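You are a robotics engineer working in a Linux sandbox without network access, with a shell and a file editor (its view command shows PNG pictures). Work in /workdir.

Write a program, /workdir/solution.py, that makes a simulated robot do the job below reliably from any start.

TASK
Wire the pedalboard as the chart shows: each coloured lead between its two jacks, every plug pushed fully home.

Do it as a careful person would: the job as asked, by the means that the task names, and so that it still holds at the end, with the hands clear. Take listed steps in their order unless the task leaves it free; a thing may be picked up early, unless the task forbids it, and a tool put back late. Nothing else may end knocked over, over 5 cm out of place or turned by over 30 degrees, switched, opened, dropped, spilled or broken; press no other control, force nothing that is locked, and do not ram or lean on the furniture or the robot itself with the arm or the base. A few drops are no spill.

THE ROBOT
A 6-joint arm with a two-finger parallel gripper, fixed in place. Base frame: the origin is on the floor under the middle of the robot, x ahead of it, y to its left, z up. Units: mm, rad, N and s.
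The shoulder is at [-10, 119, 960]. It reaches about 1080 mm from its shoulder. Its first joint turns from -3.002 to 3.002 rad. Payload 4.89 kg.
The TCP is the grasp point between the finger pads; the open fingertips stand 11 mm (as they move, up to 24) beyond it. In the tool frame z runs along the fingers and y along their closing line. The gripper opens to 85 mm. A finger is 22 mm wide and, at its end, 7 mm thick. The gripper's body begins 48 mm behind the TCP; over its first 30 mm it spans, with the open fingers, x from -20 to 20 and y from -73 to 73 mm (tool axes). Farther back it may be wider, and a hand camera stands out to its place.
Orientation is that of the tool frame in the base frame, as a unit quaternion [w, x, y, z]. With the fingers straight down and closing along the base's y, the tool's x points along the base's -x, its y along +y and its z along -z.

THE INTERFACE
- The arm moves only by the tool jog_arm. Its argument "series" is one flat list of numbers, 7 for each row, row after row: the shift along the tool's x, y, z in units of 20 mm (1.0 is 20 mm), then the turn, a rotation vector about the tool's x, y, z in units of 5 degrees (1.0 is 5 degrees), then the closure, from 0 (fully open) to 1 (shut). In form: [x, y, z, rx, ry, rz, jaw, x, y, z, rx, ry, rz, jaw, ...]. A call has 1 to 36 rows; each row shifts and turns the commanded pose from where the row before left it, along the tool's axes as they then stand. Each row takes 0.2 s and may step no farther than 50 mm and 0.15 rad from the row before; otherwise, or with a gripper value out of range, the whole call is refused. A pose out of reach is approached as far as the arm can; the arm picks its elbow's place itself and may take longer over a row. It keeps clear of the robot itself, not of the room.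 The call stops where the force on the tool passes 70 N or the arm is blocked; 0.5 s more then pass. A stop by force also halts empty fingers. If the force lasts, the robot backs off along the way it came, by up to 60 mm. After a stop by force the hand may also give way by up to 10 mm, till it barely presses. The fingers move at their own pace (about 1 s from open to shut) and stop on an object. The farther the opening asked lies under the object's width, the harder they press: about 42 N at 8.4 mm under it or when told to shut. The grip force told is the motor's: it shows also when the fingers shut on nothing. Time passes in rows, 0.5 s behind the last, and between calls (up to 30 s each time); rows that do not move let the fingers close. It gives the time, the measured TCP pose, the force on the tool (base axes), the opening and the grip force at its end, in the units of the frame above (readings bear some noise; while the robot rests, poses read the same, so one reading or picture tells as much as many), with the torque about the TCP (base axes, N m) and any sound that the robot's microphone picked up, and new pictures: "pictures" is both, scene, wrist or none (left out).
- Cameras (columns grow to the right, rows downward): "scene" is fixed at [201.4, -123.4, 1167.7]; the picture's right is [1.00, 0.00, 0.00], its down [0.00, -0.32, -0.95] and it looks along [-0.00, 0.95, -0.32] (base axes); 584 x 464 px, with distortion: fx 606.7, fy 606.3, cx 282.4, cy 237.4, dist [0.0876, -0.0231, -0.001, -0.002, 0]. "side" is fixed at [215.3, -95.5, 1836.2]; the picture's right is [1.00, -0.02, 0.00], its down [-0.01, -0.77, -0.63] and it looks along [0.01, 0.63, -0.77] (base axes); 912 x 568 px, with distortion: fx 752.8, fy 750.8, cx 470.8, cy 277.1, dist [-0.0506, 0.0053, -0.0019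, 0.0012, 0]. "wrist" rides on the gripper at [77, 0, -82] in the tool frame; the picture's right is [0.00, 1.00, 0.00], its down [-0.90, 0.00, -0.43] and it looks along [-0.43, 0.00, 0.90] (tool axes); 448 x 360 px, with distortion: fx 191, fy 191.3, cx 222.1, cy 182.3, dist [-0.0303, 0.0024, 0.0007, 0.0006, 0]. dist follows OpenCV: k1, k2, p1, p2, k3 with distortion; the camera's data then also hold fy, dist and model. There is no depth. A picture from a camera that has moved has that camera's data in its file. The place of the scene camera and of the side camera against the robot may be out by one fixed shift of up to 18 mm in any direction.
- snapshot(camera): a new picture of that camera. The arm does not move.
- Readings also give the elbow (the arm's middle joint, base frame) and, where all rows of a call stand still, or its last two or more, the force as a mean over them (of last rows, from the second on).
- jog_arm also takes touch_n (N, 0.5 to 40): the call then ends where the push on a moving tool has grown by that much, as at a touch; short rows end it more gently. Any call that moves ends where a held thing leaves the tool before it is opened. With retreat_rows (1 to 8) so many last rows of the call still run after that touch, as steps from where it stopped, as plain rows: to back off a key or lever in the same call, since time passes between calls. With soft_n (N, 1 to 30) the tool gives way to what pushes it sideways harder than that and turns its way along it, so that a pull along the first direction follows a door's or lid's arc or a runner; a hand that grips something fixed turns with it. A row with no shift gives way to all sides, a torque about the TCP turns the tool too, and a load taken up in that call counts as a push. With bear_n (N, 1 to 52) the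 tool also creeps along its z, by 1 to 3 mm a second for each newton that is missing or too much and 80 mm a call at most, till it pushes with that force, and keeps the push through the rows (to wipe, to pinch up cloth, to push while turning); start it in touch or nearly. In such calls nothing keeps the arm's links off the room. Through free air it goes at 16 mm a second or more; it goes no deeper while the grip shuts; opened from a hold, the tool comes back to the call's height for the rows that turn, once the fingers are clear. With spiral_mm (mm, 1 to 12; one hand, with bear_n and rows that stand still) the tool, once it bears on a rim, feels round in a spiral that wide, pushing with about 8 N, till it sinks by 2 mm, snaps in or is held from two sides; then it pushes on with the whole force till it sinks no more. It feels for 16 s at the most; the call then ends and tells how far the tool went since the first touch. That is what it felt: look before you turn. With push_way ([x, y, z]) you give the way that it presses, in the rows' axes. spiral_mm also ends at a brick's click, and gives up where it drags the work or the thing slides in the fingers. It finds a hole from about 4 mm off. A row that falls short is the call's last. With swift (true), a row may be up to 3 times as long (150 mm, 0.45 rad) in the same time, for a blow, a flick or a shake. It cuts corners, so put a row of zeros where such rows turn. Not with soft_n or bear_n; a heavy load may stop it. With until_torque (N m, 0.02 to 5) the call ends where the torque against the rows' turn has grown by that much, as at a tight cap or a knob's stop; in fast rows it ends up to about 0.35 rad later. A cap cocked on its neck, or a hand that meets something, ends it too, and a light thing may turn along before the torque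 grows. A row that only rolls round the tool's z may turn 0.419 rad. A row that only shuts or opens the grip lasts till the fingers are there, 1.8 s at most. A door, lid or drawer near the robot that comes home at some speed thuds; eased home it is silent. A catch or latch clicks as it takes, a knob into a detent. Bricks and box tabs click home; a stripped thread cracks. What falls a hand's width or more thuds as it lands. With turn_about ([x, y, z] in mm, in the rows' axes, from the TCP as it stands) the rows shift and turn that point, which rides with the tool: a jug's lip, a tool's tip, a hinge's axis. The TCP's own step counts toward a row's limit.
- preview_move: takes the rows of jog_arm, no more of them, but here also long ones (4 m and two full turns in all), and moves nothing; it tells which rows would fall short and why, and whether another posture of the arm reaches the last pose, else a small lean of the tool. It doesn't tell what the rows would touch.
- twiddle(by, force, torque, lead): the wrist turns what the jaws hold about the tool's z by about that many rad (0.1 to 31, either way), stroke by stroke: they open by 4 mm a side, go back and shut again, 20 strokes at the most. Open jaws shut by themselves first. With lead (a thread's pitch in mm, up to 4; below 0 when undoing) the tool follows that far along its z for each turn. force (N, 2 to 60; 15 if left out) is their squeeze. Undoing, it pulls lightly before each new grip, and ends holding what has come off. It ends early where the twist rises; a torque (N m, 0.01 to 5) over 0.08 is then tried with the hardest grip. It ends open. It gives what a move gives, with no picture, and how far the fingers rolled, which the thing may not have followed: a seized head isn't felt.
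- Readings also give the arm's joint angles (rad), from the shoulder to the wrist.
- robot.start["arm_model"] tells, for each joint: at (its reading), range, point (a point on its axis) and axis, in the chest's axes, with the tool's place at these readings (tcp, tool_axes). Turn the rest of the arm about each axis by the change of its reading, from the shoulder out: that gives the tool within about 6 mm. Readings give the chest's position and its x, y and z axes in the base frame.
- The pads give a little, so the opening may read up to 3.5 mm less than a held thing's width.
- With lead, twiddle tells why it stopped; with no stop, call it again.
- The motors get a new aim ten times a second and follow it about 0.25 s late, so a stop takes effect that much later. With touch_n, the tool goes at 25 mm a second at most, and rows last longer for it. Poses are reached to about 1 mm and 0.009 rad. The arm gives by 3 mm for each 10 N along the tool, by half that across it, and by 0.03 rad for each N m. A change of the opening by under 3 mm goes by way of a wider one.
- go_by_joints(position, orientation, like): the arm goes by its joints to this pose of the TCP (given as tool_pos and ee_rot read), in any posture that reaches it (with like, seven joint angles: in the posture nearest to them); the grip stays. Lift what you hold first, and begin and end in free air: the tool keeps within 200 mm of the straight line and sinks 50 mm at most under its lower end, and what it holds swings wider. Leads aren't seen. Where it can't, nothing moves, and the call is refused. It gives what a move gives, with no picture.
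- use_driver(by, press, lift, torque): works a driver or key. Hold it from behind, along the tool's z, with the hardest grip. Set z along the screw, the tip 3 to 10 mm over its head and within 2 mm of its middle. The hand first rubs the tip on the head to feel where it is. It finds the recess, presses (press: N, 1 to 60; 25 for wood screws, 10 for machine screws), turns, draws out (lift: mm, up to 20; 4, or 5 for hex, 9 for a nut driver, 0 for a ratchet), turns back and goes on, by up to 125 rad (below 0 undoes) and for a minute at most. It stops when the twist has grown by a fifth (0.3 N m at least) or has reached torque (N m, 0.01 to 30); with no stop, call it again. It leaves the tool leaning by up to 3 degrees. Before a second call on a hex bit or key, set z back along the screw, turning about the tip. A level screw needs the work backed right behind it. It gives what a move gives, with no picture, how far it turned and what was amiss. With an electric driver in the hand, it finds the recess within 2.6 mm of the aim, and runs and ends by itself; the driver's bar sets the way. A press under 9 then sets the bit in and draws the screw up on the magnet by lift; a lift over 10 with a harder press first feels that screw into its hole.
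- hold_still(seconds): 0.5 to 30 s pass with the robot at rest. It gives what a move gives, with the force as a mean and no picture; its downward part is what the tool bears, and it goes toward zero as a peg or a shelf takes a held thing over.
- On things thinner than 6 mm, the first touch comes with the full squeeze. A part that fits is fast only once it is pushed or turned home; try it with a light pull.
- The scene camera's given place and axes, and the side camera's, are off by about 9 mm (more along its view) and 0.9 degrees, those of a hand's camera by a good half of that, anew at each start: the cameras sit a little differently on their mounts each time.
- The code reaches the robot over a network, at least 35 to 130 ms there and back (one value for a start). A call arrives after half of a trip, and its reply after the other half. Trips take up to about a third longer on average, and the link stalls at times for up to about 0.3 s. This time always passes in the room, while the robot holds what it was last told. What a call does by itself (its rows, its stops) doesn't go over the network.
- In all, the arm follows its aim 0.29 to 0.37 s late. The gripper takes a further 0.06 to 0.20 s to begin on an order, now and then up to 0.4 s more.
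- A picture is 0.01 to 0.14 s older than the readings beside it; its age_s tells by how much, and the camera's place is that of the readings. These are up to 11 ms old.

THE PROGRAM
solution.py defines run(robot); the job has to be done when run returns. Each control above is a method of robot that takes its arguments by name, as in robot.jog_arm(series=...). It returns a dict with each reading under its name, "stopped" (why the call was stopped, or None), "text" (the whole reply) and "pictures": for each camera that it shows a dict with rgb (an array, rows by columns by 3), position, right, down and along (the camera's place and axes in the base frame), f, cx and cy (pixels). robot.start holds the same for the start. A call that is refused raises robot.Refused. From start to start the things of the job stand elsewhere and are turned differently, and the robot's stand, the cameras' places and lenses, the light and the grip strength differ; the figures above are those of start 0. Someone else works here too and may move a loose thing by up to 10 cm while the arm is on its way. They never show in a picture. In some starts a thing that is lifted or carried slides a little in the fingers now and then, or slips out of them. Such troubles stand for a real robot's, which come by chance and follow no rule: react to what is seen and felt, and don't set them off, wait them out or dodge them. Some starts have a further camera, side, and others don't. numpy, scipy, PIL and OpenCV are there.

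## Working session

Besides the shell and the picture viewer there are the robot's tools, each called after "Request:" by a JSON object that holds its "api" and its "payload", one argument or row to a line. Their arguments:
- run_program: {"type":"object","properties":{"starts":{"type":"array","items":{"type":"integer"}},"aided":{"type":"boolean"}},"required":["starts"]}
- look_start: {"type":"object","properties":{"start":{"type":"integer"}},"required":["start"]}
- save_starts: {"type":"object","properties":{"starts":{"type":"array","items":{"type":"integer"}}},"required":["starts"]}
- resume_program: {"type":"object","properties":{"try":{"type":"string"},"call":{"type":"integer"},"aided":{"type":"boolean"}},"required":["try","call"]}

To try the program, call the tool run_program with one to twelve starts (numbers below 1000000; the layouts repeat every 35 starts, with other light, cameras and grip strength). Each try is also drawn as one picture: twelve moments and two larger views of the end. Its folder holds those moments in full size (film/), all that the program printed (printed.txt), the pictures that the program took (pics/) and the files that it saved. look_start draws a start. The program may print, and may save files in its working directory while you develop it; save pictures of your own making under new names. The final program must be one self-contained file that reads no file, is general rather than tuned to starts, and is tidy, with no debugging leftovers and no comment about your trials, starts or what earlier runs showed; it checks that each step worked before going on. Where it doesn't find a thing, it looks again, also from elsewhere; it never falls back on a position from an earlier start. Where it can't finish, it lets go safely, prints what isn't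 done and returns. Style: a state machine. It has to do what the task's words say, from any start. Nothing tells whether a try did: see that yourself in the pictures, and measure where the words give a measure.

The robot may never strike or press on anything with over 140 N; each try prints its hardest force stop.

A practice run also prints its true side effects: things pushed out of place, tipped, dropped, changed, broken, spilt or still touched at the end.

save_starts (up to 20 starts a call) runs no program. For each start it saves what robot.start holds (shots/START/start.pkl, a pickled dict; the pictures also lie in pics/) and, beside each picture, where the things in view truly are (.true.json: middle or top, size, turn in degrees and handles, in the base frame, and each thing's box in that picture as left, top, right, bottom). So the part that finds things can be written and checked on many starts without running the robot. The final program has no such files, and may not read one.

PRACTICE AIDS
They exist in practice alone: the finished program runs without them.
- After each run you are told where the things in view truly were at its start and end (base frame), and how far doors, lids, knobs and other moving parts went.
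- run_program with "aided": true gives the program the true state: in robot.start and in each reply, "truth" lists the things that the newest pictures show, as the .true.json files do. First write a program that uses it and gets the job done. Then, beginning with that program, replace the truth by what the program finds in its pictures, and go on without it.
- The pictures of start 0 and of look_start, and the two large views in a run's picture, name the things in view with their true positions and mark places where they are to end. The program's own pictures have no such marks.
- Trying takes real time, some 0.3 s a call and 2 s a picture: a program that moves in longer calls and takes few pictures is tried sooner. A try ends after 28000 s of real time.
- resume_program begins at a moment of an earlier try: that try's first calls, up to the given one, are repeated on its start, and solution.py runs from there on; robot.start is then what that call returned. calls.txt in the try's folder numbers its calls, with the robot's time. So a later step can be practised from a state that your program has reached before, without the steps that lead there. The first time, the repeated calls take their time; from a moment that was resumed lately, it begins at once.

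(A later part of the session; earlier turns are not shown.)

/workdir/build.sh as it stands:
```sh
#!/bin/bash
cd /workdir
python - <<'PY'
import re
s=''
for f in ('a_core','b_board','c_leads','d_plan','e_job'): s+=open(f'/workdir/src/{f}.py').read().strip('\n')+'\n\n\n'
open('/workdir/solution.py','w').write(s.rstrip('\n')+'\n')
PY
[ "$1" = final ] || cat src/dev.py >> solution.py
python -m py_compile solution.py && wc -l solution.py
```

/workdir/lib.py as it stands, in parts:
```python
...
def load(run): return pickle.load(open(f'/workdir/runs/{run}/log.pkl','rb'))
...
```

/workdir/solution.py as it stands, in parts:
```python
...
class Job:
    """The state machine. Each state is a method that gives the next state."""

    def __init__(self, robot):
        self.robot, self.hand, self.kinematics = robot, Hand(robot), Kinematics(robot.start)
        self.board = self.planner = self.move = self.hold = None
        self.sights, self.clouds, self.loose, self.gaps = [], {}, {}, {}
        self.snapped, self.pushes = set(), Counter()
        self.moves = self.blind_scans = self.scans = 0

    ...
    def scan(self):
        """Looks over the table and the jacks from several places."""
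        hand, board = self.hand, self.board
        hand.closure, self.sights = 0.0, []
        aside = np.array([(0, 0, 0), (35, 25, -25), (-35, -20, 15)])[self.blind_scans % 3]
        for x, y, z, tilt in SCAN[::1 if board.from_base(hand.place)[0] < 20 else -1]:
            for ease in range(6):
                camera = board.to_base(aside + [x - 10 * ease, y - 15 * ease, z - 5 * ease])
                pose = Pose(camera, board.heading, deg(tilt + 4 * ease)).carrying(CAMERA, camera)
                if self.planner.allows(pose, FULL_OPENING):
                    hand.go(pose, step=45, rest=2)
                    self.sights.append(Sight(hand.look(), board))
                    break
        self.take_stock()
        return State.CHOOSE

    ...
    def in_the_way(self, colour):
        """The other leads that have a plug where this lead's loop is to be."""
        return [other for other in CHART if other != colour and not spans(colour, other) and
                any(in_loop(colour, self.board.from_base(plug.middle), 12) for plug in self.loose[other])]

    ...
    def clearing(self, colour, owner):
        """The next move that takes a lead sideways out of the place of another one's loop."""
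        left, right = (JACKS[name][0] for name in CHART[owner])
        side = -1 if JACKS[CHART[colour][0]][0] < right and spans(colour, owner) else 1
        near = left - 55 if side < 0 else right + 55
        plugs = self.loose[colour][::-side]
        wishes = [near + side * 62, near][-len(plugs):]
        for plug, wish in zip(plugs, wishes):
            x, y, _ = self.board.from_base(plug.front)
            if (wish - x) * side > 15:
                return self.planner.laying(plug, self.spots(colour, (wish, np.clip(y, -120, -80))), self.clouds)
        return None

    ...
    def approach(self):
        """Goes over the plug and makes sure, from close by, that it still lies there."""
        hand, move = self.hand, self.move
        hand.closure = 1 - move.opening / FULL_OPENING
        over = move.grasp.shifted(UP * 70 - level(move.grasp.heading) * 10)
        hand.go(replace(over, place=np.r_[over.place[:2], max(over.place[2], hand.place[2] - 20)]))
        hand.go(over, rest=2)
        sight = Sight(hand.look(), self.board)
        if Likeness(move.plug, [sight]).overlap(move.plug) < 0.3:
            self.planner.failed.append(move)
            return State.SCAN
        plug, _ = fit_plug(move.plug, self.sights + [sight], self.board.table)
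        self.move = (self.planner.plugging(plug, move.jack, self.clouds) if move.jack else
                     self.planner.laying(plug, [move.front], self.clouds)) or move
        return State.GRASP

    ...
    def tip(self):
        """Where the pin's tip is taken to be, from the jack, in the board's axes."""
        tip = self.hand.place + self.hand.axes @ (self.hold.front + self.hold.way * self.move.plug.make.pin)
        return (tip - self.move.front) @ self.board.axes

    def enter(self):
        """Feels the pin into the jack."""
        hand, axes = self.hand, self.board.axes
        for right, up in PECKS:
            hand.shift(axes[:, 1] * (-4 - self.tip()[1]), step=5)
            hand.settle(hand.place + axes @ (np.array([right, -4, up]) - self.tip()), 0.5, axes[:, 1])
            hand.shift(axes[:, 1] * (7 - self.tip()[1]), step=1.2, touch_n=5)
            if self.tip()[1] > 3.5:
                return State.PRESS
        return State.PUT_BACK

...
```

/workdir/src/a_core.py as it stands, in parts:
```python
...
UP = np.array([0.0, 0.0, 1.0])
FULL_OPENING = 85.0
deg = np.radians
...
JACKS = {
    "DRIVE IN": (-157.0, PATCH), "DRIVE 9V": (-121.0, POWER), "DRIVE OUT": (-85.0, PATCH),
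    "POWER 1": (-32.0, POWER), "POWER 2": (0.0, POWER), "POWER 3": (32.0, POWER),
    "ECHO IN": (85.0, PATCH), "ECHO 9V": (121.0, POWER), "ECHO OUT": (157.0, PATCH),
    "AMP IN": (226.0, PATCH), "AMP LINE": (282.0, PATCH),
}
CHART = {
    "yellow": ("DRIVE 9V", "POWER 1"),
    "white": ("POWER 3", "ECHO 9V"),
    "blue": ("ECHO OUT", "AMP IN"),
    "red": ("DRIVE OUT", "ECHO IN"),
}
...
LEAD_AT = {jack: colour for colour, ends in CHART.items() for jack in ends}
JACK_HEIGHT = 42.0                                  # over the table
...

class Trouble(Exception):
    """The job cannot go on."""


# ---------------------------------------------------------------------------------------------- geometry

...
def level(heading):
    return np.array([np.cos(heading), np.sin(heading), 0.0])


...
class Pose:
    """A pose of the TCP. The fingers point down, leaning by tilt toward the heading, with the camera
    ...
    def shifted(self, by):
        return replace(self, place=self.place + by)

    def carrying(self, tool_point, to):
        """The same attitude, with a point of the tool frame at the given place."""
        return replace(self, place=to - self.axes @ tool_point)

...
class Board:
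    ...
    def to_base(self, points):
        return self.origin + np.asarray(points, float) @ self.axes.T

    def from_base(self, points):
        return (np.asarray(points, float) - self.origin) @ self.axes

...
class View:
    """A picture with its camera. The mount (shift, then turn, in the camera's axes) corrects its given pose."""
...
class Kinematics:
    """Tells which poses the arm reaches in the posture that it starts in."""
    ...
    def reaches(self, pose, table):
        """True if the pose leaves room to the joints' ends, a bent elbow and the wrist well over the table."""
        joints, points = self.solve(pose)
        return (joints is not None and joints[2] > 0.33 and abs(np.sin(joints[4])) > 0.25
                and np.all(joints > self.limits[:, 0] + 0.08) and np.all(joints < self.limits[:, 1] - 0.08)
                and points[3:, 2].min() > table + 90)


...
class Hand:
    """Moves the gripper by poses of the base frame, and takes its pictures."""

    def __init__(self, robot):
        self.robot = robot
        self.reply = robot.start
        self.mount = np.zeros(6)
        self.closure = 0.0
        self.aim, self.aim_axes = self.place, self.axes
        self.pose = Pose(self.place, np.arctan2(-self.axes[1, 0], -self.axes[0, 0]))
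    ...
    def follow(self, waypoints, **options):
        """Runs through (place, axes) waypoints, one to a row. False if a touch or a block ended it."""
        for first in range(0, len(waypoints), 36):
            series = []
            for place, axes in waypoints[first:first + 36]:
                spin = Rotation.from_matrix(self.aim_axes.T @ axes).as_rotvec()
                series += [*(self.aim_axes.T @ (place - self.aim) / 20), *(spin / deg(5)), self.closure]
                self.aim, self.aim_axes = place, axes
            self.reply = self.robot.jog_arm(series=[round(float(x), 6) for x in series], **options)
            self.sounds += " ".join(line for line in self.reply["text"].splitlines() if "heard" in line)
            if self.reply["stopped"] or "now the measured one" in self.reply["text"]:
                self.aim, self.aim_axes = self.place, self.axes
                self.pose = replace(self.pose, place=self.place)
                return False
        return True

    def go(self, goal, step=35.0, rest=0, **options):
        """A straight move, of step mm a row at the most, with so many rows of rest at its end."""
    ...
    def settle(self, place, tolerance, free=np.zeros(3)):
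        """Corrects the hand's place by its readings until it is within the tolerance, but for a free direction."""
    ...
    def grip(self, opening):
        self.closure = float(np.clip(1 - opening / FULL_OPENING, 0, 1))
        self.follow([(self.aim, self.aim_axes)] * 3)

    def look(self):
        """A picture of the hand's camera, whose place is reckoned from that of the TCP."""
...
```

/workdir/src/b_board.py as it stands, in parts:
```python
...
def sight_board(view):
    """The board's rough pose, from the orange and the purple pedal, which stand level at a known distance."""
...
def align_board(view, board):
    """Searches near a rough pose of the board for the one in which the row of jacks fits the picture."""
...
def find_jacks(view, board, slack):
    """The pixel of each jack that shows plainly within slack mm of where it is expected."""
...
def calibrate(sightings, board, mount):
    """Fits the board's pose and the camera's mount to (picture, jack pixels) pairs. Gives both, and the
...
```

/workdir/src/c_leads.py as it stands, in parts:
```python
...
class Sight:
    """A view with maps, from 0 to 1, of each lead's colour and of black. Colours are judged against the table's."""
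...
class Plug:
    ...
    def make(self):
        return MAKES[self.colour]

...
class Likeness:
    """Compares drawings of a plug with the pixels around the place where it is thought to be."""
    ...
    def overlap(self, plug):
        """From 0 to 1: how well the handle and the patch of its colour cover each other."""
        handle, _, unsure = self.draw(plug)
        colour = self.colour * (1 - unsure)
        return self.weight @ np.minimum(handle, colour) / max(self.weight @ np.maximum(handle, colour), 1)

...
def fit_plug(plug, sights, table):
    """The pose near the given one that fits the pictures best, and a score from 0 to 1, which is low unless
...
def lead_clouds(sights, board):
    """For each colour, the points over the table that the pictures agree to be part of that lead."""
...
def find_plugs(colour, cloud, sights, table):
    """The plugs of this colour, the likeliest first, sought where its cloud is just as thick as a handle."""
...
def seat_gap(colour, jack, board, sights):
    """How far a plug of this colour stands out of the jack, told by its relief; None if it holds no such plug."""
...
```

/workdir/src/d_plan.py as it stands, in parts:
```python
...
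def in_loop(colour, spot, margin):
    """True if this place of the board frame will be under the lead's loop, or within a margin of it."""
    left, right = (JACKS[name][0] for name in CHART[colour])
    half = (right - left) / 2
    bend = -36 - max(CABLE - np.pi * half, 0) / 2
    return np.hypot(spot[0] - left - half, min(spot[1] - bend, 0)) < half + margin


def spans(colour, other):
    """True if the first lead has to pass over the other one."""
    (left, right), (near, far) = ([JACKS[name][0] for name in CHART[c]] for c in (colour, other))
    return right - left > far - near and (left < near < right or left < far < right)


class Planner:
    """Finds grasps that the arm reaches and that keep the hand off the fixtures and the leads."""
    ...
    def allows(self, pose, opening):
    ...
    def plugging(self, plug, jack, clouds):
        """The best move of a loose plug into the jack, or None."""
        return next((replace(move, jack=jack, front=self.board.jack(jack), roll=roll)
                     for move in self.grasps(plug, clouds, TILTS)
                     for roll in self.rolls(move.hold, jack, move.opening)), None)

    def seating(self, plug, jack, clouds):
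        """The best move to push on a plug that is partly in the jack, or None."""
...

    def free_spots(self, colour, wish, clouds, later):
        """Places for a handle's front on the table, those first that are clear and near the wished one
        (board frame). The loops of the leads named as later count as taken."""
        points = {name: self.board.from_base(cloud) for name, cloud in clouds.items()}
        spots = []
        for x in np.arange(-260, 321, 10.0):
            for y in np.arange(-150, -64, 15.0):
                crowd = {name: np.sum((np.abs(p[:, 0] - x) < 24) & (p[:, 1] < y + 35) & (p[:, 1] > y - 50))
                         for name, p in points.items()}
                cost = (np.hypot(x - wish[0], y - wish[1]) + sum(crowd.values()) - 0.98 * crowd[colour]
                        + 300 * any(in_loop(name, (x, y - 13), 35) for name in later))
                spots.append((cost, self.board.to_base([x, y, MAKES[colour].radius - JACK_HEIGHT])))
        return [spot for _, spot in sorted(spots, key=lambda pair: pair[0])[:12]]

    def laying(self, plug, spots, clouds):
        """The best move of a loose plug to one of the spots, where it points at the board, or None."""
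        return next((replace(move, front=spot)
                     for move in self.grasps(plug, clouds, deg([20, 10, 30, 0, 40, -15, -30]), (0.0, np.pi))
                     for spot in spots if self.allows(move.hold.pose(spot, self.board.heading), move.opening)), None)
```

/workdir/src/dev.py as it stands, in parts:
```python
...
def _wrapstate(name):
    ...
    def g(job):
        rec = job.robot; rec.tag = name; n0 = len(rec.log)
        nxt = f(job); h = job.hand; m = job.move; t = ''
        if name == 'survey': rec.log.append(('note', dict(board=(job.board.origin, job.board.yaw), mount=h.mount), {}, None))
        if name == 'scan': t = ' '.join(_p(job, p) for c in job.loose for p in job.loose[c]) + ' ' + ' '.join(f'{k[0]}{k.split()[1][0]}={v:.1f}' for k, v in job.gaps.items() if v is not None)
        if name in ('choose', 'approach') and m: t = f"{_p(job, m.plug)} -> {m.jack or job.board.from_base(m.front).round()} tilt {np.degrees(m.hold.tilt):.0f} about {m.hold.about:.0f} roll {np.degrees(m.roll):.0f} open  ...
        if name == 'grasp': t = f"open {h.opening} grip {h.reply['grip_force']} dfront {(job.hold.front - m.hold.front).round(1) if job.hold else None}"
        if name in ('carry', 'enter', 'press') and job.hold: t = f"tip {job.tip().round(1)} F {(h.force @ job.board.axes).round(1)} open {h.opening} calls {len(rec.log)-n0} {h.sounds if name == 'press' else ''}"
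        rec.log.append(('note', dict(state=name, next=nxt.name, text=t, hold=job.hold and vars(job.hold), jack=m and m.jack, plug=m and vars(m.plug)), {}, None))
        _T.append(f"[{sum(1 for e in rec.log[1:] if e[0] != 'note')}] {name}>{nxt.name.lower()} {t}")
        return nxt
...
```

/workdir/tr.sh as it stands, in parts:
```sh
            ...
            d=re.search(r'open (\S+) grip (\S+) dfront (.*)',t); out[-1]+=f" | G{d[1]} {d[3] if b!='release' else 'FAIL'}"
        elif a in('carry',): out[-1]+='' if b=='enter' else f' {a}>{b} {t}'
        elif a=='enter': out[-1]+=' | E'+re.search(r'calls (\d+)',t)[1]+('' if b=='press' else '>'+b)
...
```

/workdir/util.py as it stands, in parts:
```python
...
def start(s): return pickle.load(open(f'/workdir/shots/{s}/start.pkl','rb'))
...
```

```bash
cd /workdir && cp src/e_job.py /tmp/e_job_old.py && cat > src/e_job.py <<'E'
# ---------------------------------------------------------------------------------------------- the job

# Shifts of the hand, one after the other, while no camera shows the board.
SEARCH = np.array([(0, 0, 80), (-160, 0, 0), (0, -100, 0), (-160, 0, 0), (0, 160, 0), (160, 0, 0)], float)
# Poses of the TCP for measuring the jacks: x, y, z in the board frame, then heading and tilt in degrees.
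SURVEY = [(0, -75, 85, 0, 30), (30, -55, 45, 0, 38), (120, -90, 55, -30, 35), (-20, -80, 55, 35, 35),
          (0, -110, 110, -90, 0), (120, -130, 40, -180, -45), (-70, -135, 45, -180, -45), (0, -90, 110, 0, 0)]
# Places of the camera for seeing the leads: x, y, z in the board frame, then the hand's tilt in degrees.
SCAN = [(-270, -230, 185, 10), (-200, -115, 175, 5), (-130, -230, 185, 10), (-60, -115, 175, 5), (10, -230, 185, 10),
        (80, -115, 175, 5), (150, -230, 185, 10), (220, -125, 170, 8), (290, -230, 175, 12)]
# Shifts of those places for looking again.
ASIDES = np.array([(0, 0, 0), (35, 25, -25), (-35, -55, 0), (20, -30, -35), (-25, 45, 10)], float)
CAMERA = np.array([77.0, 0.0, -82.0])
CARRY_HEIGHT = 68.0         # of a plug over the table, above the plugs in the jacks
SLACK = 215.0               # two plugs of a lead that are farther apart drag each other
# Where the pin is tried around a jack: to the right and up.
PECKS = [(0, 0), (0, 2.5), (0, -2.5), (2.2, 0), (-2.2, 0), (0, 5), (0, -5), (2.2, 2.5), (-2.2, 2.5), (2.2, -2.5),
         (-2.2, -2.5)]
MOST_MOVES = 40
MOST_SURVEYS = 3


class State(Enum):
    LOCATE = auto()         # find the board roughly
    SURVEY = auto()         # measure the jacks and the camera's mount
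    SCAN = auto()           # see where the leads are, and how deep the plugs sit
    CHOOSE = auto()         # plan the next move
    APPROACH = auto()       # go over a loose plug and check it
    GRASP = auto()
    LIFT = auto()
    LAY = auto()            # set the plug down on the table
    CARRY = auto()          # bring it before its jack
    ENTER = auto()          # feel the pin into the jack
    PRESS = auto()          # push the plug home
    PUT_BACK = auto()       # give the try up
    RELEASE = auto()
    PARK = auto()           # go clear and report
    DONE = auto()


class Job:
    """The state machine. Each state is a method that gives the next state."""

    def __init__(self, robot):
        self.robot, self.hand, self.kinematics = robot, Hand(robot), Kinematics(robot.start)
        self.board = self.planner = self.move = self.hold = None
        self.sights, self.clouds, self.loose = [], {}, {}
        self.gaps = dict.fromkeys(LEAD_AT)      # how far each jack's plug stands out; None for no plug
        self.home_gaps = {}                     # the same as first seen after the plug was pushed home
        self.pushes = Counter()
        self.moves = self.surveys = self.vain_scans = 0

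    def run(self):
        state = State.LOCATE
        while state is not State.DONE:
            try:
                state = getattr(self, state.name.lower())()
            except self.robot.Refused as refusal:
                print(f"A call was refused in state {state.name}: {refusal}")
                state = State.DONE if state is State.PARK else State.PARK

    # ---- finding things

    def locate(self):
        """Finds the pedals with any camera, then goes over them and finds them with the hand's camera."""
        hand = self.hand
        for shift in SEARCH:
            views = (View(self.robot.snapshot(camera=name)["pictures"][name])
                     for name in ("scene", "side", "wrist") if name in self.robot.start["pictures"])
            for board in filter(None, map(sight_board, views)):
                pose = Pose(board.to_base([0, -110, 230]), board.heading, deg(10))
                if self.kinematics.reaches(pose, board.table):
                    hand.go(pose.shifted(UP * max(0, hand.place[2] - pose.place[2])), rest=2)
                    self.board = sight_board(hand.look())
                    if self.board:
                        return State.SURVEY
            hand.shift(shift, rest=2)
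        print("The pedalboard was not found.")
        return State.PARK

    def survey(self):
        """Measures the row of jacks from many sides, which also tells how the camera sits on the hand."""
        hand, board, sightings, misfit = self.hand, self.board, [], np.inf
        for x, y, z, heading, tilt in SURVEY:
            place = board.to_base(np.add([x, y, z], [15 * self.surveys, 0, 0]))
            pose = Pose(place, board.heading + deg(heading), deg(tilt))
            if not self.kinematics.reaches(pose, board.table):
                continue
            hand.go(pose, rest=2)
            view = hand.look()
            board = board if sightings else align_board(view, board)
            jacks = find_jacks(view, board, 7.0) if board else {}
            if len(jacks) >= 3:
                sightings.append((view.picture, jacks))
                board, hand.mount, misfit = calibrate(sightings, board, hand.mount)
            elif not sightings:
                break
        self.surveys += 1
        if len(sightings) >= 4 and misfit < 0.5:
            self.board, self.planner = board, Planner(self.kinematics, board)
            return State.SCAN
        hand.mount = np.zeros(6)
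        hand.shift(UP * 120)
        if self.surveys < MOST_SURVEYS:
            return State.LOCATE
        print("The jacks could not be measured.")
        return State.PARK

    def scan(self):
        """Looks over the table and the jacks from several places."""
        hand, board = self.hand, self.board
        hand.closure, self.sights = 0.0, []
        for x, y, z, tilt in SCAN[::1 if board.from_base(hand.place)[0] < 20 else -1]:
            for ease in range(6):
                camera = board.to_base(ASIDES[self.vain_scans] + [x - 10 * ease, y - 15 * ease, z - 5 * ease])
                pose = Pose(camera, board.heading, deg(tilt + 4 * ease)).carrying(CAMERA, camera)
                if self.planner.allows(pose, FULL_OPENING):
                    hand.go(pose, step=45, rest=2)
                    self.sights.append(Sight(hand.look(), board))
                    break
        self.take_stock()
        return State.CHOOSE

    def take_stock(self):
        board = self.board
        self.clouds = lead_clouds(self.sights, board)
        for colour, jacks in CHART.items():
            self.gaps.update({jack: seat_gap(colour, jack, board, self.sights) for jack in jacks})
            taken = [board.jack(jack) for jack in jacks if self.gaps[jack] is not None]
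            plugs = [plug for plug in find_plugs(colour, self.clouds[colour], self.sights, board.table)
                     if board.from_base(plug.middle)[2] < -12
                     or all(np.linalg.norm(plug.front - jack) > 32 for jack in taken)]
            self.loose[colour] = sorted(plugs[:2 - len(taken)], key=lambda plug: board.from_base(plug.middle)[0])
        for jack, first in self.home_gaps.items():
            if first is None:
                self.home_gaps[jack] = self.gaps[jack]

    # ---- choosing the next move

    def is_home(self, jack):
        """True if the jack's plug was pushed home and has not been seen to come out since."""
        gap, first = self.gaps[jack], self.home_gaps.get(jack)
        return gap is not None and first is not None and gap < min(first + 1.3, 1.8)

    def open_jacks(self, colour):
        return [jack for jack in CHART[colour] if self.gaps[jack] is None]

    def choose(self):
        if all(map(self.is_home, LEAD_AT)) or self.moves >= MOST_MOVES:
            return State.PARK
        self.move = next(filter(None, self.candidates()), None)
        if self.move is None:
            self.vain_scans += 1
            return State.SCAN if self.vain_scans < len(ASIDES) else State.PARK
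        self.vain_scans = 0
        self.moves += 1
        return State.GRASP if self.move.slide is None else State.APPROACH

    def candidates(self):
        """Moves, the most urgent first: plugs that stand out, a lead that is begun, leads that others pass over.
        A lead is passed by only after it has been looked for again."""
        for jack, gap in self.gaps.items():
            if gap is not None and not self.is_home(jack):
                front = self.board.jack(jack) - level(self.board.heading) * gap
                yield self.planner.seating(Plug(LEAD_AT[jack], front, self.board.heading), jack, self.clouds)
        pending = [colour for colour in CHART if self.open_jacks(colour)]
        waiting = [colour for colour in pending if any(spans(colour, other) for other in pending)]
        order = sorted(pending, key=lambda colour: (colour in waiting, len(self.open_jacks(colour))))
        for colour in order[:1] if self.vain_scans < 2 else order:
            for other in self.in_the_way(colour) if len(self.open_jacks(colour)) == 2 else []:
                yield self.clearing(other, colour) if other in waiting or self.in_the_way(other) else self.wiring(other)
            yield self.wiring(colour)

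    def in_the_way(self, colour):
        """The other leads that have a plug where this lead's loop is to be."""
        return [other for other in CHART if other != colour and not spans(colour, other)
                and any(in_loop(colour, self.board.from_base(plug.middle), 12) for plug in self.loose[other])]

    def spots(self, colour, wish):
        loops = [name for name in CHART if name != colour and (spans(colour, name) or not self.open_jacks(name))]
        return self.planner.free_spots(colour, wish, self.clouds, loops)

    def clearing(self, colour, owner):
        """The next move that takes a lead sideways out of the place of another one's loop."""
        left, right = (JACKS[name][0] for name in CHART[owner])
        side = -1 if JACKS[CHART[colour][0]][0] < right and spans(colour, owner) else 1
        near = left - 55 if side < 0 else right + 55
        plugs = self.loose[colour][::-side]
        for plug, wish in zip(plugs, [near + side * 62, near][-len(plugs):]):
            x, y, _ = self.board.from_base(plug.front)
            if (wish - x) * side > 15:
                return self.planner.laying(plug, self.spots(colour, (wish, np.clip(y, -120, -80))), self.clouds)
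        return None

    def wiring(self, colour):
        """The next move that brings a lead to its jacks. Of two loose plugs that one goes first which leads away
        from the other without dragging it under a loop."""
        plugs, jacks = self.loose[colour], self.open_jacks(colour)
        places = [self.board.from_base(plug.middle)[:2] for plug in plugs]
        if len(plugs) < len(jacks):
            if not plugs or self.vain_scans < 2:
                return None
            jacks = [min(jacks, key=lambda jack: abs(JACKS[jack][0] - places[0][0]))]
        loops = [name for name in CHART if not self.open_jacks(name)]
        options = []
        for plug, jack, other, side in zip(plugs, jacks, places[::-1], (1, -1)):
            move, fault = self.planner.plugging(plug, jack, self.clouds), 0.0
            if len(plugs) == 2:
                offset = other - [JACKS[jack][0], 0]
                drag = [other - offset * part for part in np.arange(0, 1 - SLACK / np.linalg.norm(offset), 0.02)]
                fault = (60 * any(in_loop(name, other, 45) for name in loops) - 0.5 * min(offset[0] * side, 150)
                         + 500 * any(in_loop(name, spot, 25) for name in loops for spot in drag)
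                         + 500 * (offset[0] * side < -30))
            if move:
                options.append((move.cost + fault, fault, move))
        _, fault, move = min(options, key=lambda option: option[0], default=(0, np.inf, None))
        if fault < 300:
            return move
        if move is None:
            wishes = [(plug, (JACKS[jack][0], -100)) for plug, jack in zip(plugs, jacks)]
        else:
            middle = np.mean([JACKS[jack][0] for jack in jacks])
            nearer = int(abs(places[1][0] - middle) < abs(places[0][0] - middle))
            wishes = [(plugs[nearer], (middle, -140))] if abs(places[nearer][0] - middle) > 60 else []
        layings = (self.planner.laying(plug, self.spots(colour, wish), self.clouds) for plug, wish in wishes)
        return next(filter(None, layings), move)

    # ---- handling a plug

    @property
    def holding(self):
        return abs(self.hand.opening - 2 * self.move.plug.make.radius) < 2

    def tip(self):
        """Where the pin's tip is taken to be, from the jack, in the board's axes."""
        tip = self.hand.place + self.hand.axes @ (self.hold.front + self.hold.way * self.move.plug.make.pin)
        return (tip - self.move.front) @ self.board.axes

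    def approach(self):
        """Goes over the plug and makes sure, from close by, that it still lies there."""
        hand, move = self.hand, self.move
        hand.closure = 1 - move.opening / FULL_OPENING
        over = move.grasp.shifted(UP * 70 - level(move.grasp.heading) * 10)
        hand.go(over.shifted(UP * max(0, hand.place[2] - 20 - over.place[2])))
        hand.go(over, rest=2)
        sight = Sight(hand.look(), self.board)
        if Likeness(move.plug, [sight]).overlap(move.plug) < 0.3:
            self.planner.failed.append(move)
            return State.RELEASE
        plug, _ = fit_plug(move.plug, self.sights + [sight], self.board.table)
        self.move = (self.planner.plugging(plug, move.jack, self.clouds) if move.jack else
                     self.planner.laying(plug, [move.front], self.clouds)) or move
        return State.GRASP

    def grasp(self):
        """Lowers the fingers around the handle and shuts them. Their depth and opening tell if they have it."""
        hand, move = self.hand, self.move
        hand.closure = 1 - move.opening / FULL_OPENING
        hand.go(move.grasp.shifted(UP * 70))
        hand.go(move.grasp.shifted(UP * 18), step=12, rest=1)
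        hand.settle(move.grasp.place + UP * 18, 0.8)
        hand.shift(UP * (move.grasp.place[2] - hand.place[2]), step=2, touch_n=4, rest=1)
        if hand.place[2] - move.grasp.place[2] < move.plug.make.radius - 2:
            hand.grip(0)
            if self.holding:
                self.hold = replace(move.hold, front=(move.plug.front - hand.place) @ hand.axes * [1, 0, 1])
                return State.PRESS if move.slide is None else State.LIFT
        self.planner.failed.append(move)
        return State.RELEASE

    def lift(self):
        hand, move = self.hand, self.move
        if move.slide.any():
            hand.shift(UP * 4)
            hand.shift(move.slide, step=8)
        if self.holding:
            hand.shift(UP * (self.board.table + CARRY_HEIGHT - move.plug.front[2]), step=15, rest=1)
        hand.look()
        if not self.holding:
            return State.RELEASE
        return State.CARRY if move.jack else State.LAY

    def lay(self):
        hand, front = self.hand, self.move.front
        down = self.hold.pose(front, self.board.heading)
        hand.go(down.shifted(UP * (self.board.table + CARRY_HEIGHT - front[2])), step=20)
        if self.holding:
            hand.go(down.shifted(UP * 25), step=12)
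            hand.go(down.shifted(UP * 0.5), step=2, touch_n=3)
        return State.RELEASE

    def carry(self):
        hand, move, way = self.hand, self.move, level(self.board.heading)
        mouth = self.hold.pose(move.front - way * move.plug.make.pin, self.board.heading, move.roll)
        arrived = (hand.go(mouth.shifted(UP * (CARRY_HEIGHT - JACK_HEIGHT) - way * 14), step=20) and self.holding
                   and hand.go(mouth.shifted(-way * 5), step=10, rest=2))
        hand.look()
        if not self.holding:
            return State.RELEASE
        return State.ENTER if arrived else State.PUT_BACK

    def enter(self):
        """Feels the pin into the jack."""
        hand, axes = self.hand, self.board.axes
        for right, up in PECKS:
            hand.shift(axes[:, 1] * (-4 - self.tip()[1]), step=5)
            hand.settle(hand.place + axes @ (np.array([right, -4, up]) - self.tip()), 0.5, axes[:, 1])
            hand.shift(axes[:, 1] * (7 - self.tip()[1]), step=1.2, touch_n=5)
            if not self.holding:
                return State.RELEASE
            if self.tip()[1] > 3.5:
                return State.PRESS
        return State.PUT_BACK

    def press(self):
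        """Pushes until the plug is heard to snap home. One that stays silent is taken anew and pushed again,
        and counts as home if it then looks so."""
        hand, jack, pin = self.hand, self.move.jack, self.move.plug.make.pin
        hand.sounds = ""
        self.home_gaps.pop(jack, None)
        self.pushes[jack] += 1
        for _ in range(3):
            hand.shift(level(self.board.heading) * (pin + 8 - self.tip()[1]), step=1.2, touch_n=19)
            if "snap" in hand.sounds or not self.holding:
                break
        hand.look()
        if "snap" in hand.sounds or (self.move.slide is None and self.tip()[1] > pin - 1):
            self.home_gaps[jack] = None
        if "snap" not in hand.sounds and self.holding and (self.tip()[1] < pin - 4 or self.pushes[jack] > 3):
            self.home_gaps.pop(jack, None)
            self.pushes[jack] = 0
            return State.PUT_BACK
        return State.RELEASE

    def put_back(self):
        """Draws the plug away from the jack, to lay it down and take it anew."""
        hand, move = self.hand, self.move
        hand.shift(level(self.board.heading) * min(-14 - self.tip()[1], 0), step=5)
        hand.shift(UP * (CARRY_HEIGHT - JACK_HEIGHT - self.tip()[2]), step=10)
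        self.move = replace(move, front=self.spots(move.plug.colour, (JACKS[move.jack][0], -110))[0], jack=None)
        return State.LAY if self.holding else State.RELEASE

    def release(self):
        hand = self.hand
        hand.shift(hand.place - hand.aim)
        hand.grip(self.move.opening)
        hand.shift(UP * max(self.board.origin[2] + 80 - hand.place[2], 10) - level(hand.pose.heading) * 10, step=15)
        return State.SCAN

    def park(self):
        """Reports what is left undone, sets down what the hand still holds, and goes clear."""
        undone = [f"{colour} plug in {jack}" for jack, colour in LEAD_AT.items() if not self.is_home(jack)]
        print("Not done: " + ", ".join(undone) if undone else "All leads are wired and pushed home.")
        if self.hand.closure == 1:
            self.hand.shift(UP * (self.board.table + 25 - self.hand.place[2]), step=2, touch_n=3)
            self.release()
        if self.planner:
            self.hand.go(Pose(self.board.to_base([0, -170, 200]), self.board.heading, deg(10)))
        return State.DONE


def run(robot):
    Job(robot).run()
E
python - <<'E'
p='/workdir/src/a_core.py'; s=open(p).read()
s=s.replace('''class Trouble(Exception):
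    """The job cannot go on."""


''','')
s=s.replace('''            series = []
            for place, axes in waypoints[first:first + 36]:
                spin = Rotation.from_matrix(self.aim_axes.T @ axes).as_rotvec()
                series += [*(self.aim_axes.T @ (place - self.aim) / 20), *(spin / deg(5)), self.closure]
                self.aim, self.aim_axes = place, axes
            self.reply = self.robot.jog_arm(series=[round(float(x), 6) for x in series], **options)
''','''            stretch, series = [(self.aim, self.aim_axes)] + waypoints[first:first + 36], []
            for (place, axes), (next_place, next_axes) in zip(stretch, stretch[1:]):
                spin = Rotation.from_matrix(axes.T @ next_axes).as_rotvec()
                series += [*((next_place - place) @ axes / 20), *(spin / deg(5)), self.closure]
            self.reply = self.robot.jog_arm(series=[round(float(x), 6) for x in series], **options)
            self.aim, self.aim_axes = stretch[-1]
''')
open(p,'w').write(s)
p='/workdir/src/d_plan.py'; s=open(p).read()
s=s.replace("for y in np.arange(-150, -64, 15.0):","for y in np.arange(-180, -64, 15.0):")
s=s.replace('''    def free_spots(self, colour, wish, clouds, later):
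        """Places for a handle's front on the table, those first that are clear and near the wished one
        (board frame). The loops of the leads named as later count as taken."""''','''    def free_spots(self, colour, wish, clouds, loops):
        """Places for a handle's front on the table, those first that are clear and near the wished one
        (board frame). The loops that the named leads have when wired count as taken."""''').replace("for name in later))","for name in loops))")
open(p,'w').write(s)
p='/workdir/src/dev.py'; s=open(p).read()
s=s.replace("if name == 'survey': rec","if name == 'survey' and job.planner: rec")
s=s.replace("if name in ('carry', 'enter', 'press') and job.hold","if name in ('lift', 'carry', 'enter', 'press') and job.hold")
open(p,'w').write(s)
p='/workdir/tr.sh'; s=open(p).read()
s=s.replace("elif a in('carry',): out[-1]+='' if b=='enter' else","elif a in('carry','lift'): out[-1]+='' if b in('enter','carry','lay') else")
s=s.replace("        a,b,t","        a,b,t")
open(p,'w').write(s)
E
./build.sh; ls shots | head -3; cat > t4.py <<'E'
from lib import *
import json
for s in range(35):
    st=pickle.load(open(f'shots/{s}/start.pkl','rb')); K=Kinematics(st); out=[]
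    for n in ('scene','side','wrist'):
        if n in st['pictures']:
            b=sight_board(View(st['pictures'][n]))
            out.append(f"{n} "+('None' if b is None else f"{b.origin.round()} {np.degrees(b.yaw):.0f} {int(K.reaches(Pose(b.to_base([0,-110,230]),b.heading,deg(10)),b.table))}"))
    print(s,' | '.join(out))
E
python t4.py
```

```text
1232 solution.py
0
1
10
0 scene [ 86. 760. 788.] 48 1 | side [ 86. 749. 786.] 48 1 | wrist None
1 scene [473. 500. 800.] 2 1 | side [487. 519. 805.] 2 1 | wrist [480. 516. 779.] 3 1
2 scene [482. 565. 783.] 1 1 | side [473. 557. 758.] 2 1 | wrist [488. 570. 765.] 1 1
3 scene [551. 614. 821.] 3 1 | side [579. 611. 799.] 2 1 | wrist None
4 scene [ 72. 767. 780.] 47 1 | side [ 71. 764. 795.] 47 1 | wrist [ 48. 772. 781.] 45 1
5 scene [497. 665. 819.] 2 1 | side [527. 669. 780.] 2 1 | wrist None
6 scene [111. 745. 830.] 46 1 | side [120. 808. 758.] 48 1 | wrist [125. 801. 733.] 46 1
7 scene [465. 608. 778.] 2 1 | side [468. 605. 798.] 3 1 | wrist [507. 604. 762.] 11 1
8 scene [556. 616. 848.] 3 1 | side [580. 617. 794.] 0 1 | wrist None
9 scene [ 20. 747. 807.] 47 1 | side [ 42. 755. 796.] 49 1 | wrist None
10 scene [497. 635. 796.] 1 1 | side [543. 648. 809.] 2 1 | wrist [619. 739. 687.] 21 1
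11 scene [534. 651. 780.] 2 1 | side [522. 640. 812.] 1 1 | wrist [539. 658. 771.] 13 1
12 scene [ 85. 753. 774.] 45 1 | side [ 77. 773. 756.] 47 1 | wrist None
13 scene [473. 590. 778.] 1 1 | side [481. 587. 793.] 1 1 | wrist [475. 613. 789.] -0 1
14 scene [ 85. 802. 790.] 47 1 | side [ 84. 816. 777.] 47 1 | wrist None
15 scene [585. 600. 791.] 1 1 | side [570. 610. 823.] 2 1 | wrist None
16 scene [129. 787. 793.] 47 1 | side [157. 894. 694.] 47 1 | wrist [129. 825. 722.] 54 1
17 scene [ 98. 709. 774.] 46 1 | side [115. 741. 783.] 48 1 | wrist [ 70. 741. 800.] 49 1
18 scene [ 20. 734. 775.] 47 1 | side [ 23. 740. 773.] 48 1 | wrist [ 26. 756. 757.] 49 1
19 scene [584. 571. 776.] 0 1 | side [  12. -404. 1207.] 57 0 | wrist [571. 622. 781.] 1 1
20 scene [522. 564. 778.] 0 1 | side [562. 602. 733.] 2 1 | wrist None
21 scene [552. 612. 809.] 3 1 | side [528. 613. 792.] 2 1 | wrist None
22 scene [ 59. 676. 803.] 49 1 | side [ 30. 686. 802.] 47 1 | wrist None
23 scene [ 94. 776. 791.] 46 1 | side [114. 794. 790.] 50 1 | wrist None
24 scene [575. 570. 783.] 2 1 | side [593. 600. 767.] 2 1 | wrist [601. 612. 776.] 15 1
25 scene [ -6. 736. 773.] 46 1 | side [ -6. 725. 783.] 47 1 | wrist None
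26 scene [516. 557. 821.] -1 1 | side [547. 555. 787.] 2 1 | wrist [547. 568. 775.] 2 1
27 scene [ 32. 802. 769.] 46 1 | side [ 20. 793. 793.] 48 1 | wrist [ 22. 852. 726.] 48 1
28 scene [493. 683. 764.] 3 1 | side [494. 674. 785.] 1 1 | wrist None
29 scene [ 77. 756. 797.] 48 1 | side [ 76. 784. 794.] 46 1 | wrist [ 58. 807. 736.] 51 1
30 scene [134. 730. 793.] 47 1 | side [152. 904. 714.] 53 1 | wrist None
31 scene [ 18. 658. 778.] 46 1 | side [ 15. 661. 811.] 46 1 | wrist None
32 scene [ 86. 824. 776.] 46 1 | side [ 74. 812. 795.] 46 1 | wrist None
33 scene [527. 684. 803.] 1 1 | side [550. 675. 800.] 1 1 | wrist [428. 631. 839.] -3 1
34 scene [512. 683. 803.] 2 1 | side [513. 664. 768.] 3 1 | wrist None
```

Request:
{"api": "run_program", "payload": {
  "starts": [2,7,16,3],
  "aided": true
}}

```text
start 2: the program ran to its end; ended at 645 s after 480 calls; force stops 0; side effects: none; picture: runs/010_start2/film.png
truly, at the start (base frame, mm): red patch lead middle [357.0, 397.0, 743.0]; red plug middle [320.0, 493.0, 747.0], turned 4.0 degrees; red plug middle [380.0, 497.0, 747.0], turned 4.0 degrees; blue patch lead middle [769.0, 331.0, 743.0]; blue plug middle [694.0, 403.0, 747.0], turned 29.0 degrees; blue plug middle [747.0, 432.0, 747.0], turned 29.0 degrees; yellow power lead middle [478.0, 387.0, 743.0]; yellow plug middle [445.0, 474.0, 745.0], turned 2.0 degrees; yellow plug middle [505.0, 476.0, 745.0], turned 2.0 degrees; white power lead middle [631.0, 346.0, 743.0]; white plug middle [565.0, 412.0, 745.0], turned 26.0 degrees; white plug middle [619.0, 439.0, 745.0], turned 26.0 degrees
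truly, at the end (base frame, mm): red patch lead middle [485.0, 464.0, 771.0]; red plug middle [401.0, 553.0, 782.0], turned 0.0 degrees; red plug middle [571.0, 553.0, 782.0], turned 0.0 degrees; blue patch lead middle [677.0, 456.0, 768.0]; blue plug middle [643.0, 553.0, 782.0], turned 0.0 degrees; blue plug middle [712.0, 553.0, 782.0], turned 0.0 degrees; yellow power lead middle [409.0, 458.0, 765.0]; yellow plug middle [365.0, 543.0, 782.0], turned 0.0 degrees; yellow plug middle [454.0, 543.0, 782.0], turned 1.0 degrees; white power lead middle [562.0, 457.0, 765.0]; white plug middle [518.0, 543.0, 782.0], turned 0.0 degrees; white plug middle [607.0, 543.0, 782.0], turned 0.0 degrees; tuner box middle [200.0, 566.0, 748.0], turned 5.0 degrees; brown mailer right inner wall middle [146.0, 451.0, 741.0], turned to -0.0 degrees (shut 90.0, open 0.0)
truly, parts that move: brown mailer right inner wall turns from 90 (shut) to 0 (open) degrees: -0 at the start, -0 to -0 on the way, -0 at the end; brown mailer right wall top turns from 90 (shut) to 0 (open) degrees: -0 at the start, -0 to -0 on the way, -0 at the end; brown mailer right outer wall turns from 90 (shut) to 0 (open) degrees: -0 at the start, -0 to -0 on the way, -0 at the end
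All leads are wired and pushed home.
moves 11 snaps 8

start 7: the program ran to its end; ended at 539 s after 396 calls; force stops 0; side effects: none; picture: runs/010_start7/film.png
truly, at the start (base frame, mm): red patch lead middle [343.0, 440.0, 743.0]; red plug middle [272.0, 514.0, 747.0], turned 26.0 degrees; red plug middle [326.0, 541.0, 747.0], turned 27.0 degrees; blue patch lead middle [694.0, 387.0, 743.0]; blue plug middle [702.0, 490.0, 747.0], turned -22.0 degrees; blue plug middle [758.0, 468.0, 747.0], turned -22.0 degrees; yellow power lead middle [516.0, 395.0, 743.0]; yellow plug middle [449.0, 465.0, 745.0], turned 29.0 degrees; yellow plug middle [506.0, 484.0, 746.0], turned 28.0 degrees; white power lead middle [570.0, 453.0, 744.0]; white plug middle [599.0, 541.0, 745.0], turned -33.0 degrees; white plug middle [626.0, 521.0, 745.0], turned -21.0 degrees
truly, at the end (base frame, mm): red patch lead middle [485.0, 514.0, 773.0]; red plug middle [401.0, 603.0, 782.0], turned 0.0 degrees; red plug middle [571.0, 603.0, 782.0], turned 0.0 degrees; blue patch lead middle [678.0, 506.0, 767.0]; blue plug middle [643.0, 603.0, 782.0], turned 0.0 degrees; blue plug middle [712.0, 603.0, 782.0], turned 0.0 degrees; yellow power lead middle [429.0, 512.0, 765.0]; yellow plug middle [365.0, 593.0, 782.0], turned 0.0 degrees; yellow plug middle [454.0, 593.0, 782.0], turned 0.0 degrees; white power lead middle [533.0, 518.0, 769.0]; white plug middle [518.0, 593.0, 782.0], turned 0.0 degrees; white plug middle [607.0, 593.0, 782.0], turned -1.0 degrees; tuner box middle [200.0, 616.0, 748.0], turned 5.0 degrees; brown mailer right inner wall middle [146.0, 501.0, 741.0], turned to -0.0 degrees (shut 90.0, open 0.0); brown mailer right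 wall top middle [110.0, 501.0, 741.0], turned to -0.0 degrees (shut 90.0, open 0.0)
truly, parts that move: brown mailer right inner wall turns from 90 (shut) to 0 (open) degrees: -0 at the start, -0 to -0 on the way, -0 at the end; brown mailer right wall top turns from 90 (shut) to 0 (open) degrees: -0 at the start, -0 to -0 on the way, -0 at the end; brown mailer right outer wall turns from 90 (shut) to 0 (open) degrees: -0 at the start, -0 to -0 on the way, -0 at the end
All leads are wired and pushed home.
moves 9 snaps 8

start 16: the program ran to its end; ended at 639 s after 468 calls; force stops 0; side effects: none; picture: runs/010_start16/film.png
truly, at the start (base frame, mm): red patch lead middle [195.0, 598.0, 745.0]; red plug middle [90.0, 586.0, 747.0], turned 81.0 degrees; red plug middle [104.0, 644.0, 747.0], turned 81.0 degrees; blue patch lead middle [397.0, 761.0, 743.0]; blue plug middle [345.0, 850.0, 747.0], turned 13.0 degrees; blue plug middle [404.0, 864.0, 747.0], turned 13.0 degrees; yellow power lead middle [207.0, 612.0, 745.0]; yellow plug middle [142.0, 683.0, 745.0], turned 24.0 degrees; yellow plug middle [202.0, 704.0, 745.0], turned 22.0 degrees; white power lead middle [292.0, 693.0, 743.0]; white plug middle [237.0, 769.0, 745.0], turned 18.0 degrees; white plug middle [294.0, 787.0, 745.0], turned 18.0 degrees
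truly, at the end (base frame, mm): red patch lead middle [192.0, 707.0, 771.0]; red plug middle [69.0, 710.0, 782.0], turned 45.0 degrees; red plug middle [190.0, 830.0, 782.0], turned 45.0 degrees; blue patch lead middle [334.0, 837.0, 767.0]; blue plug middle [241.0, 881.0, 782.0], turned 45.0 degrees; blue plug middle [289.0, 930.0, 782.0], turned 45.0 degrees; yellow power lead middle [143.0, 647.0, 768.0]; yellow plug middle [51.0, 677.0, 782.0], turned 45.0 degrees; yellow plug middle [114.0, 740.0, 782.0], turned 45.0 degrees; white power lead middle [251.0, 756.0, 765.0]; white plug middle [159.0, 785.0, 782.0], turned 45.0 degrees; white plug middle [222.0, 848.0, 782.0], turned 46.0 degrees; tuner box middle [-82.0, 577.0, 748.0], turned 50.0 degrees; brown mailer right inner wall middle [-39.0, 458.0, 741.0], turned to -0.0 degrees (shut 90.0, open 0.0); brown mailer right wall top middle [-64.0, 432.0, 741.0], turned to -0.0 degrees (shut 90.0, open 0.0)
truly, parts that move: brown mailer right inner wall turns from 90 (shut) to 0 (open) degrees: -0 at the start, -0 to -0 on the way, -0 at the end; brown mailer right back ear turns from 90 (shut) to 0 (open) degrees: 0 at the start, 0 to 0 on the way, 0 at the end; brown mailer right wall top turns from 90 (shut) to 0 (open) degrees: -0 at the start, -0 to -0 on the way, -0 at the end; brown mailer right outer wall turns from 90 (shut) to 0 (open) degrees: -0 at the start, -0 to -0 on the way, -0 at the end
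All leads are wired and pushed home.
moves 11 snaps 8

start 3: the program ran to its end; ended at 684 s after 529 calls; force stops 0; side effects: none; picture: runs/010_start3/film.png
truly, at the start (base frame, mm): red patch lead middle [385.0, 422.0, 743.0]; red plug middle [386.0, 525.0, 747.0], turned -18.0 degrees; red plug middle [443.0, 507.0, 747.0], turned -17.0 degrees; blue patch lead middle [865.0, 406.0, 743.0]; blue plug middle [812.0, 495.0, 747.0], turned 13.0 degrees; blue plug middle [871.0, 509.0, 747.0], turned 13.0 degrees; yellow power lead middle [602.0, 476.0, 746.0]; yellow plug middle [572.0, 563.0, 745.0], turned -1.0 degrees; yellow plug middle [632.0, 562.0, 745.0], turned -1.0 degrees; white power lead middle [591.0, 402.0, 743.0]; white plug middle [572.0, 494.0, 745.0], turned -7.0 degrees; white plug middle [632.0, 487.0, 745.0], turned -7.0 degrees
truly, at the end (base frame, mm): red patch lead middle [585.0, 514.0, 772.0]; red plug middle [501.0, 603.0, 782.0], turned 0.0 degrees; red plug middle [671.0, 603.0, 782.0], turned 0.0 degrees; blue patch lead middle [777.0, 506.0, 767.0]; blue plug middle [743.0, 603.0, 782.0], turned 0.0 degrees; blue plug middle [812.0, 603.0, 782.0], turned 0.0 degrees; yellow power lead middle [514.0, 510.0, 767.0]; yellow plug middle [465.0, 593.0, 782.0], turned 1.0 degrees; yellow plug middle [554.0, 592.0, 781.0], turned 1.0 degrees; white power lead middle [662.0, 507.0, 767.0]; white plug middle [618.0, 593.0, 782.0], turned 0.0 degrees; white plug middle [707.0, 593.0, 782.0], turned 0.0 degrees; tuner box middle [300.0, 616.0, 748.0], turned 5.0 degrees; brown mailer right inner wall middle [246.0, 501.0, 741.0], turned to -0.0 degrees (shut 90.0, open 0.0)
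truly, parts that move: brown mailer right inner wall turns from 90 (shut) to 0 (open) degrees: -0 at the start, -0 to -0 on the way, -0 at the end; brown mailer right wall top turns from 90 (shut) to 0 (open) degrees: -0 at the start, -0 to -0 on the way, -0 at the end; brown mailer right outer wall turns from 90 (shut) to 0 (open) degrees: -0 at the start, -0 to -0 on the way, -0 at the end
All leads are wired and pushed home.
moves 12 snaps 8
```

```bash
cd /workdir; ./tr.sh 010_start3,010_start7,010_start16
```

```text
== 010_start3
[37] S8+0 y(-14,-42,6,h1,p0) y(47,-43,6,h0,p0) w(-14,-111,6,h-6,p0) w(45,-118,6,h-4,p0) b(229,-120,7,h15,p0) b(287,-106,7,h15,p0) r(-202,-90,7,h-17,p0) r(-145,-108,7,h-19,p0)  | y(-14,-42,6,h1,p0) -> DRIVE 9V t20 o22 c0 | G10.9 [0.5 0 -0.6] | E3 P2 10.8 snap
[76] S7+1 y(40,-41,6,h-34,p0) w(-25,-111,6,h-5,p0) w(-12,-108,6,h24,p0)  | y(40,-41,6,h-34,p0) -> POWER 1 t20 o22 c0 | G10.6 [0.1 -0 0.6] | E4 P2 10.7 snap
[116] S5+2   | scan
[134] S6+2 w(-25,-111,6,h-4,p0)  | w(-11,-108,6,h21,p0) -> ECHO 9V t38 o17 c38 slide [14 5] | G10.6 [-0.5 0 0.2] | E3 P2 10.7 snap
[176] S5+3 w(-29,-106,6,h62,p0)  | w(-29,-106,6,h62,p0) -> POWER 3 t26 o17 c111 slide [34 -1] | G17.5 FAIL
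[204] S5+3   | w(-30,-105,6,h62,p0) -> POWER 3 t20 o22 c122 slide [34 -1] | G22.4 FAIL
[231] S5+3   | w(-29,-106,6,h62,p0) -> POWER 3 t32 o17 c166 slide [34 -1] | G16.7 FAIL
[260] S5+3   | w(-29,-105,6,h63,p0) -> POWER 3 t38 o22 c186 slide [34 -0] | G11.2 [2 -0 1.1] | E2 P2 11.6 snap
[300] S4+4   | y(-32,-13,42,h0,p0) -> POWER 1 t20 o20 c0 | G11.2 [-0.1 0 -1] P4 10.4 NOSNAP
[330] S4+4   | b(229,-120,7,h14,p0) -> ECHO OUT t20 o25 c0 | G14.0 [-0.2 0 0] | E3 P2 30.3 snap
[368] S3+5 b(285,-96,7,h-49,p0)  | b(285,-96,7,h-49,p0) -> AMP IN t20 o25 c0 | G14.2 [-0.4 -0 0.4] | E3 P2 30.9 snap
[409] S2+6   | r(-145,-108,7,h-18,p0) -> [0 -135 -35] t20 o25 c4 slide [-14 5] | G13.8 [0.3 -0 1.3]
[446] S2+6 r(-136,-149,7,h32,p0) r(2,-146,7,h-9,p0)  | r(-136,-149,7,h32,p0) -> DRIVE OUT t20 o25 c0 | G13.9 [0.5 0 -0.9] | E3 P2 30 snap
[485] S1+7 r(13,-134,7,h-64,p0)  | r(13,-134,7,h-64,p0) -> ECHO IN t20 o25 c6 slide [-27 -13] | G14.1 [0.6 -0 -0.4] | E5 P2 30.2 snap
[528] S0+8   | park
== 010_start7
[37] S8+0 y(-37,-140,6,h30,p0) y(20,-122,6,h30,p0) w(113,-64,6,h-32,p0) w(140,-85,6,h-20,p0) b(212,-124,7,h-21,p0) b(268,-147,7,h-22,p0) r(-209,-100,7,h27,p0) r(-155,-73,7,h27,p0)  | y(-37,-140,6,h30,p0) -> DRIVE 9V t20 o22 c0 | G10.6 [-1.1 -0 0.1] | E4 P2 10.7 snap
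[77] S7+1 y(35,-73,6,h-39,p0) w(113,-65,6,h-62,p0) w(126,-101,6,h-58,p0)  | y(35,-73,6,h-39,p0) -> POWER 1 t20 o22 c0 | G10.4 [1 -0 0.4] | E3 P2 10.5 snap
[117] S6+2 w(95,-65,6,h-81,p0) w(103,-105,6,h-73,p0)  | w(95,-65,6,h-81,p0) -> POWER 3 t20 o22 c0 | G10.8 [-0.1 -0 0.1] | E3 P2 9.9 snap
[156] S5+3 w(98,-111,6,h-63,p0)  | w(98,-111,6,h-63,p0) -> ECHO 9V t20 o22 c0 | G10.8 [0.1 0 0] | E3 P2 9.7 snap
[196] S4+4   | b(212,-124,7,h-22,p0) -> ECHO OUT t20 o25 c0 | G14.1 [0.3 0 0.4] | E6 P2 30.6 snap
[238] S3+5 b(272,-138,7,h-67,p0)  | b(272,-138,7,h-67,p0) -> AMP IN t20 o25 c12 | G14.0 [0.8 -0 -0.4] | E2 P2 30.1 snap
[276] S2+6   | r(-155,-73,7,h27,p0) -> [0 -180 -35] t20 o25 c0 | G13.8 [-1.5 -0 0.7]
[311] S2+6 r(-129,-180,7,h30,p0) r(2,-190,7,h-6,p0)  | r(-129,-180,7,h30,p0) -> DRIVE OUT t20 o25 c3 slide [13 7] | G13.9 [-0.2 -0 0.6] | E5 P2 30.5 snap
[354] S1+7 r(21,-169,7,h-80,p0)  | r(21,-169,7,h-80,p0) -> ECHO IN t8 o25 c170 | G14.0 [0.1 -0 -0.4] | E3 P2 30 snap
[395] S0+8   | park
== 010_start16
[37] S8+0 y(-53,-73,6,h-19,p0) y(5,-101,6,h-22,p0) w(75,-80,6,h-26,p0) w(129,-107,6,h-27,p0) b(204,-107,7,h-32,p0) b(255,-139,7,h-32,p0) r(-152,-113,7,h36,p0) r(-101,-82,7,h36,p0)  | r(-152,-113,7,h36,p0) -> [-240 -105 -35] t20 o25 c3 slide [12 9] | G13.9 [1.1 -0 1]
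[74] S8+0 r(-245,-115,7,h15,p0) r(-121,-95,7,h-20,p0)  | r(-121,-95,7,h-20,p0) -> [-180 -90 -35] t20 o25 c0 | G13.8 [-0.2 -0 0.8]
[108] S8+0 r(-185,-100,7,h6,p0)  | y(-52,-73,6,h-20,p0) -> DRIVE 9V t20 o22 c0 | G10.8 [0.7 -0 -0.5] | E5 P2 10.2 snap
[149] S7+1 y(6,-97,6,h-51,p0)  | y(6,-97,6,h-51,p0) -> POWER 1 t20 o22 c0 | G10.7 [-0.2 0 1.3] | E4 P2 10.2 snap
[189] S6+2   | w(75,-80,6,h-27,p0) -> POWER 3 t20 o22 c0 | G10.5 [1.4 -0 1.2] | E4 P2 10.4 snap
[230] S5+3 w(133,-103,6,h-49,p0)  | w(133,-103,6,h-49,p0) -> ECHO 9V t20 o22 c0 | G10.9 [0.1 0 -0] | E3 P2 10.5 snap
[269] S4+4   | b(204,-107,7,h-32,p0) -> ECHO OUT t20 o25 c0 | G13.9 [-0.1 -0 -0.5] | E2 P2 30.4 snap
[309] S3+5 b(261,-134,7,h-64,p0)  | b(261,-134,7,h-64,p0) -> AMP IN t20 roll -10 o25 c1 | G13.9 [-0.5 0 0.1] | E5 P2 30.6 snap
[350] S2+6   | r(-185,-100,7,h6,p0) -> [0 -135 -35] t20 o25 c0 | G14.0 [0.4 0 0.9]
[384] S2+6 r(-157,-166,7,h47,p0) r(1,-146,7,h-8,p0)  | r(-157,-166,7,h47,p0) -> DRIVE OUT t20 o25 c3 slide [10 11] | G13.9 [0.2 -0 0.3] | E3 P2 30.3 snap
[426] S1+7 r(11,-132,7,h-63,p0)  | r(11,-132,7,h-63,p0) -> ECHO IN t20 o25 c4 slide [-20 6] | G14.2 [-0.1 -0 0.4] | E4 P2 30.1 snap
[467] S0+8   | park
```

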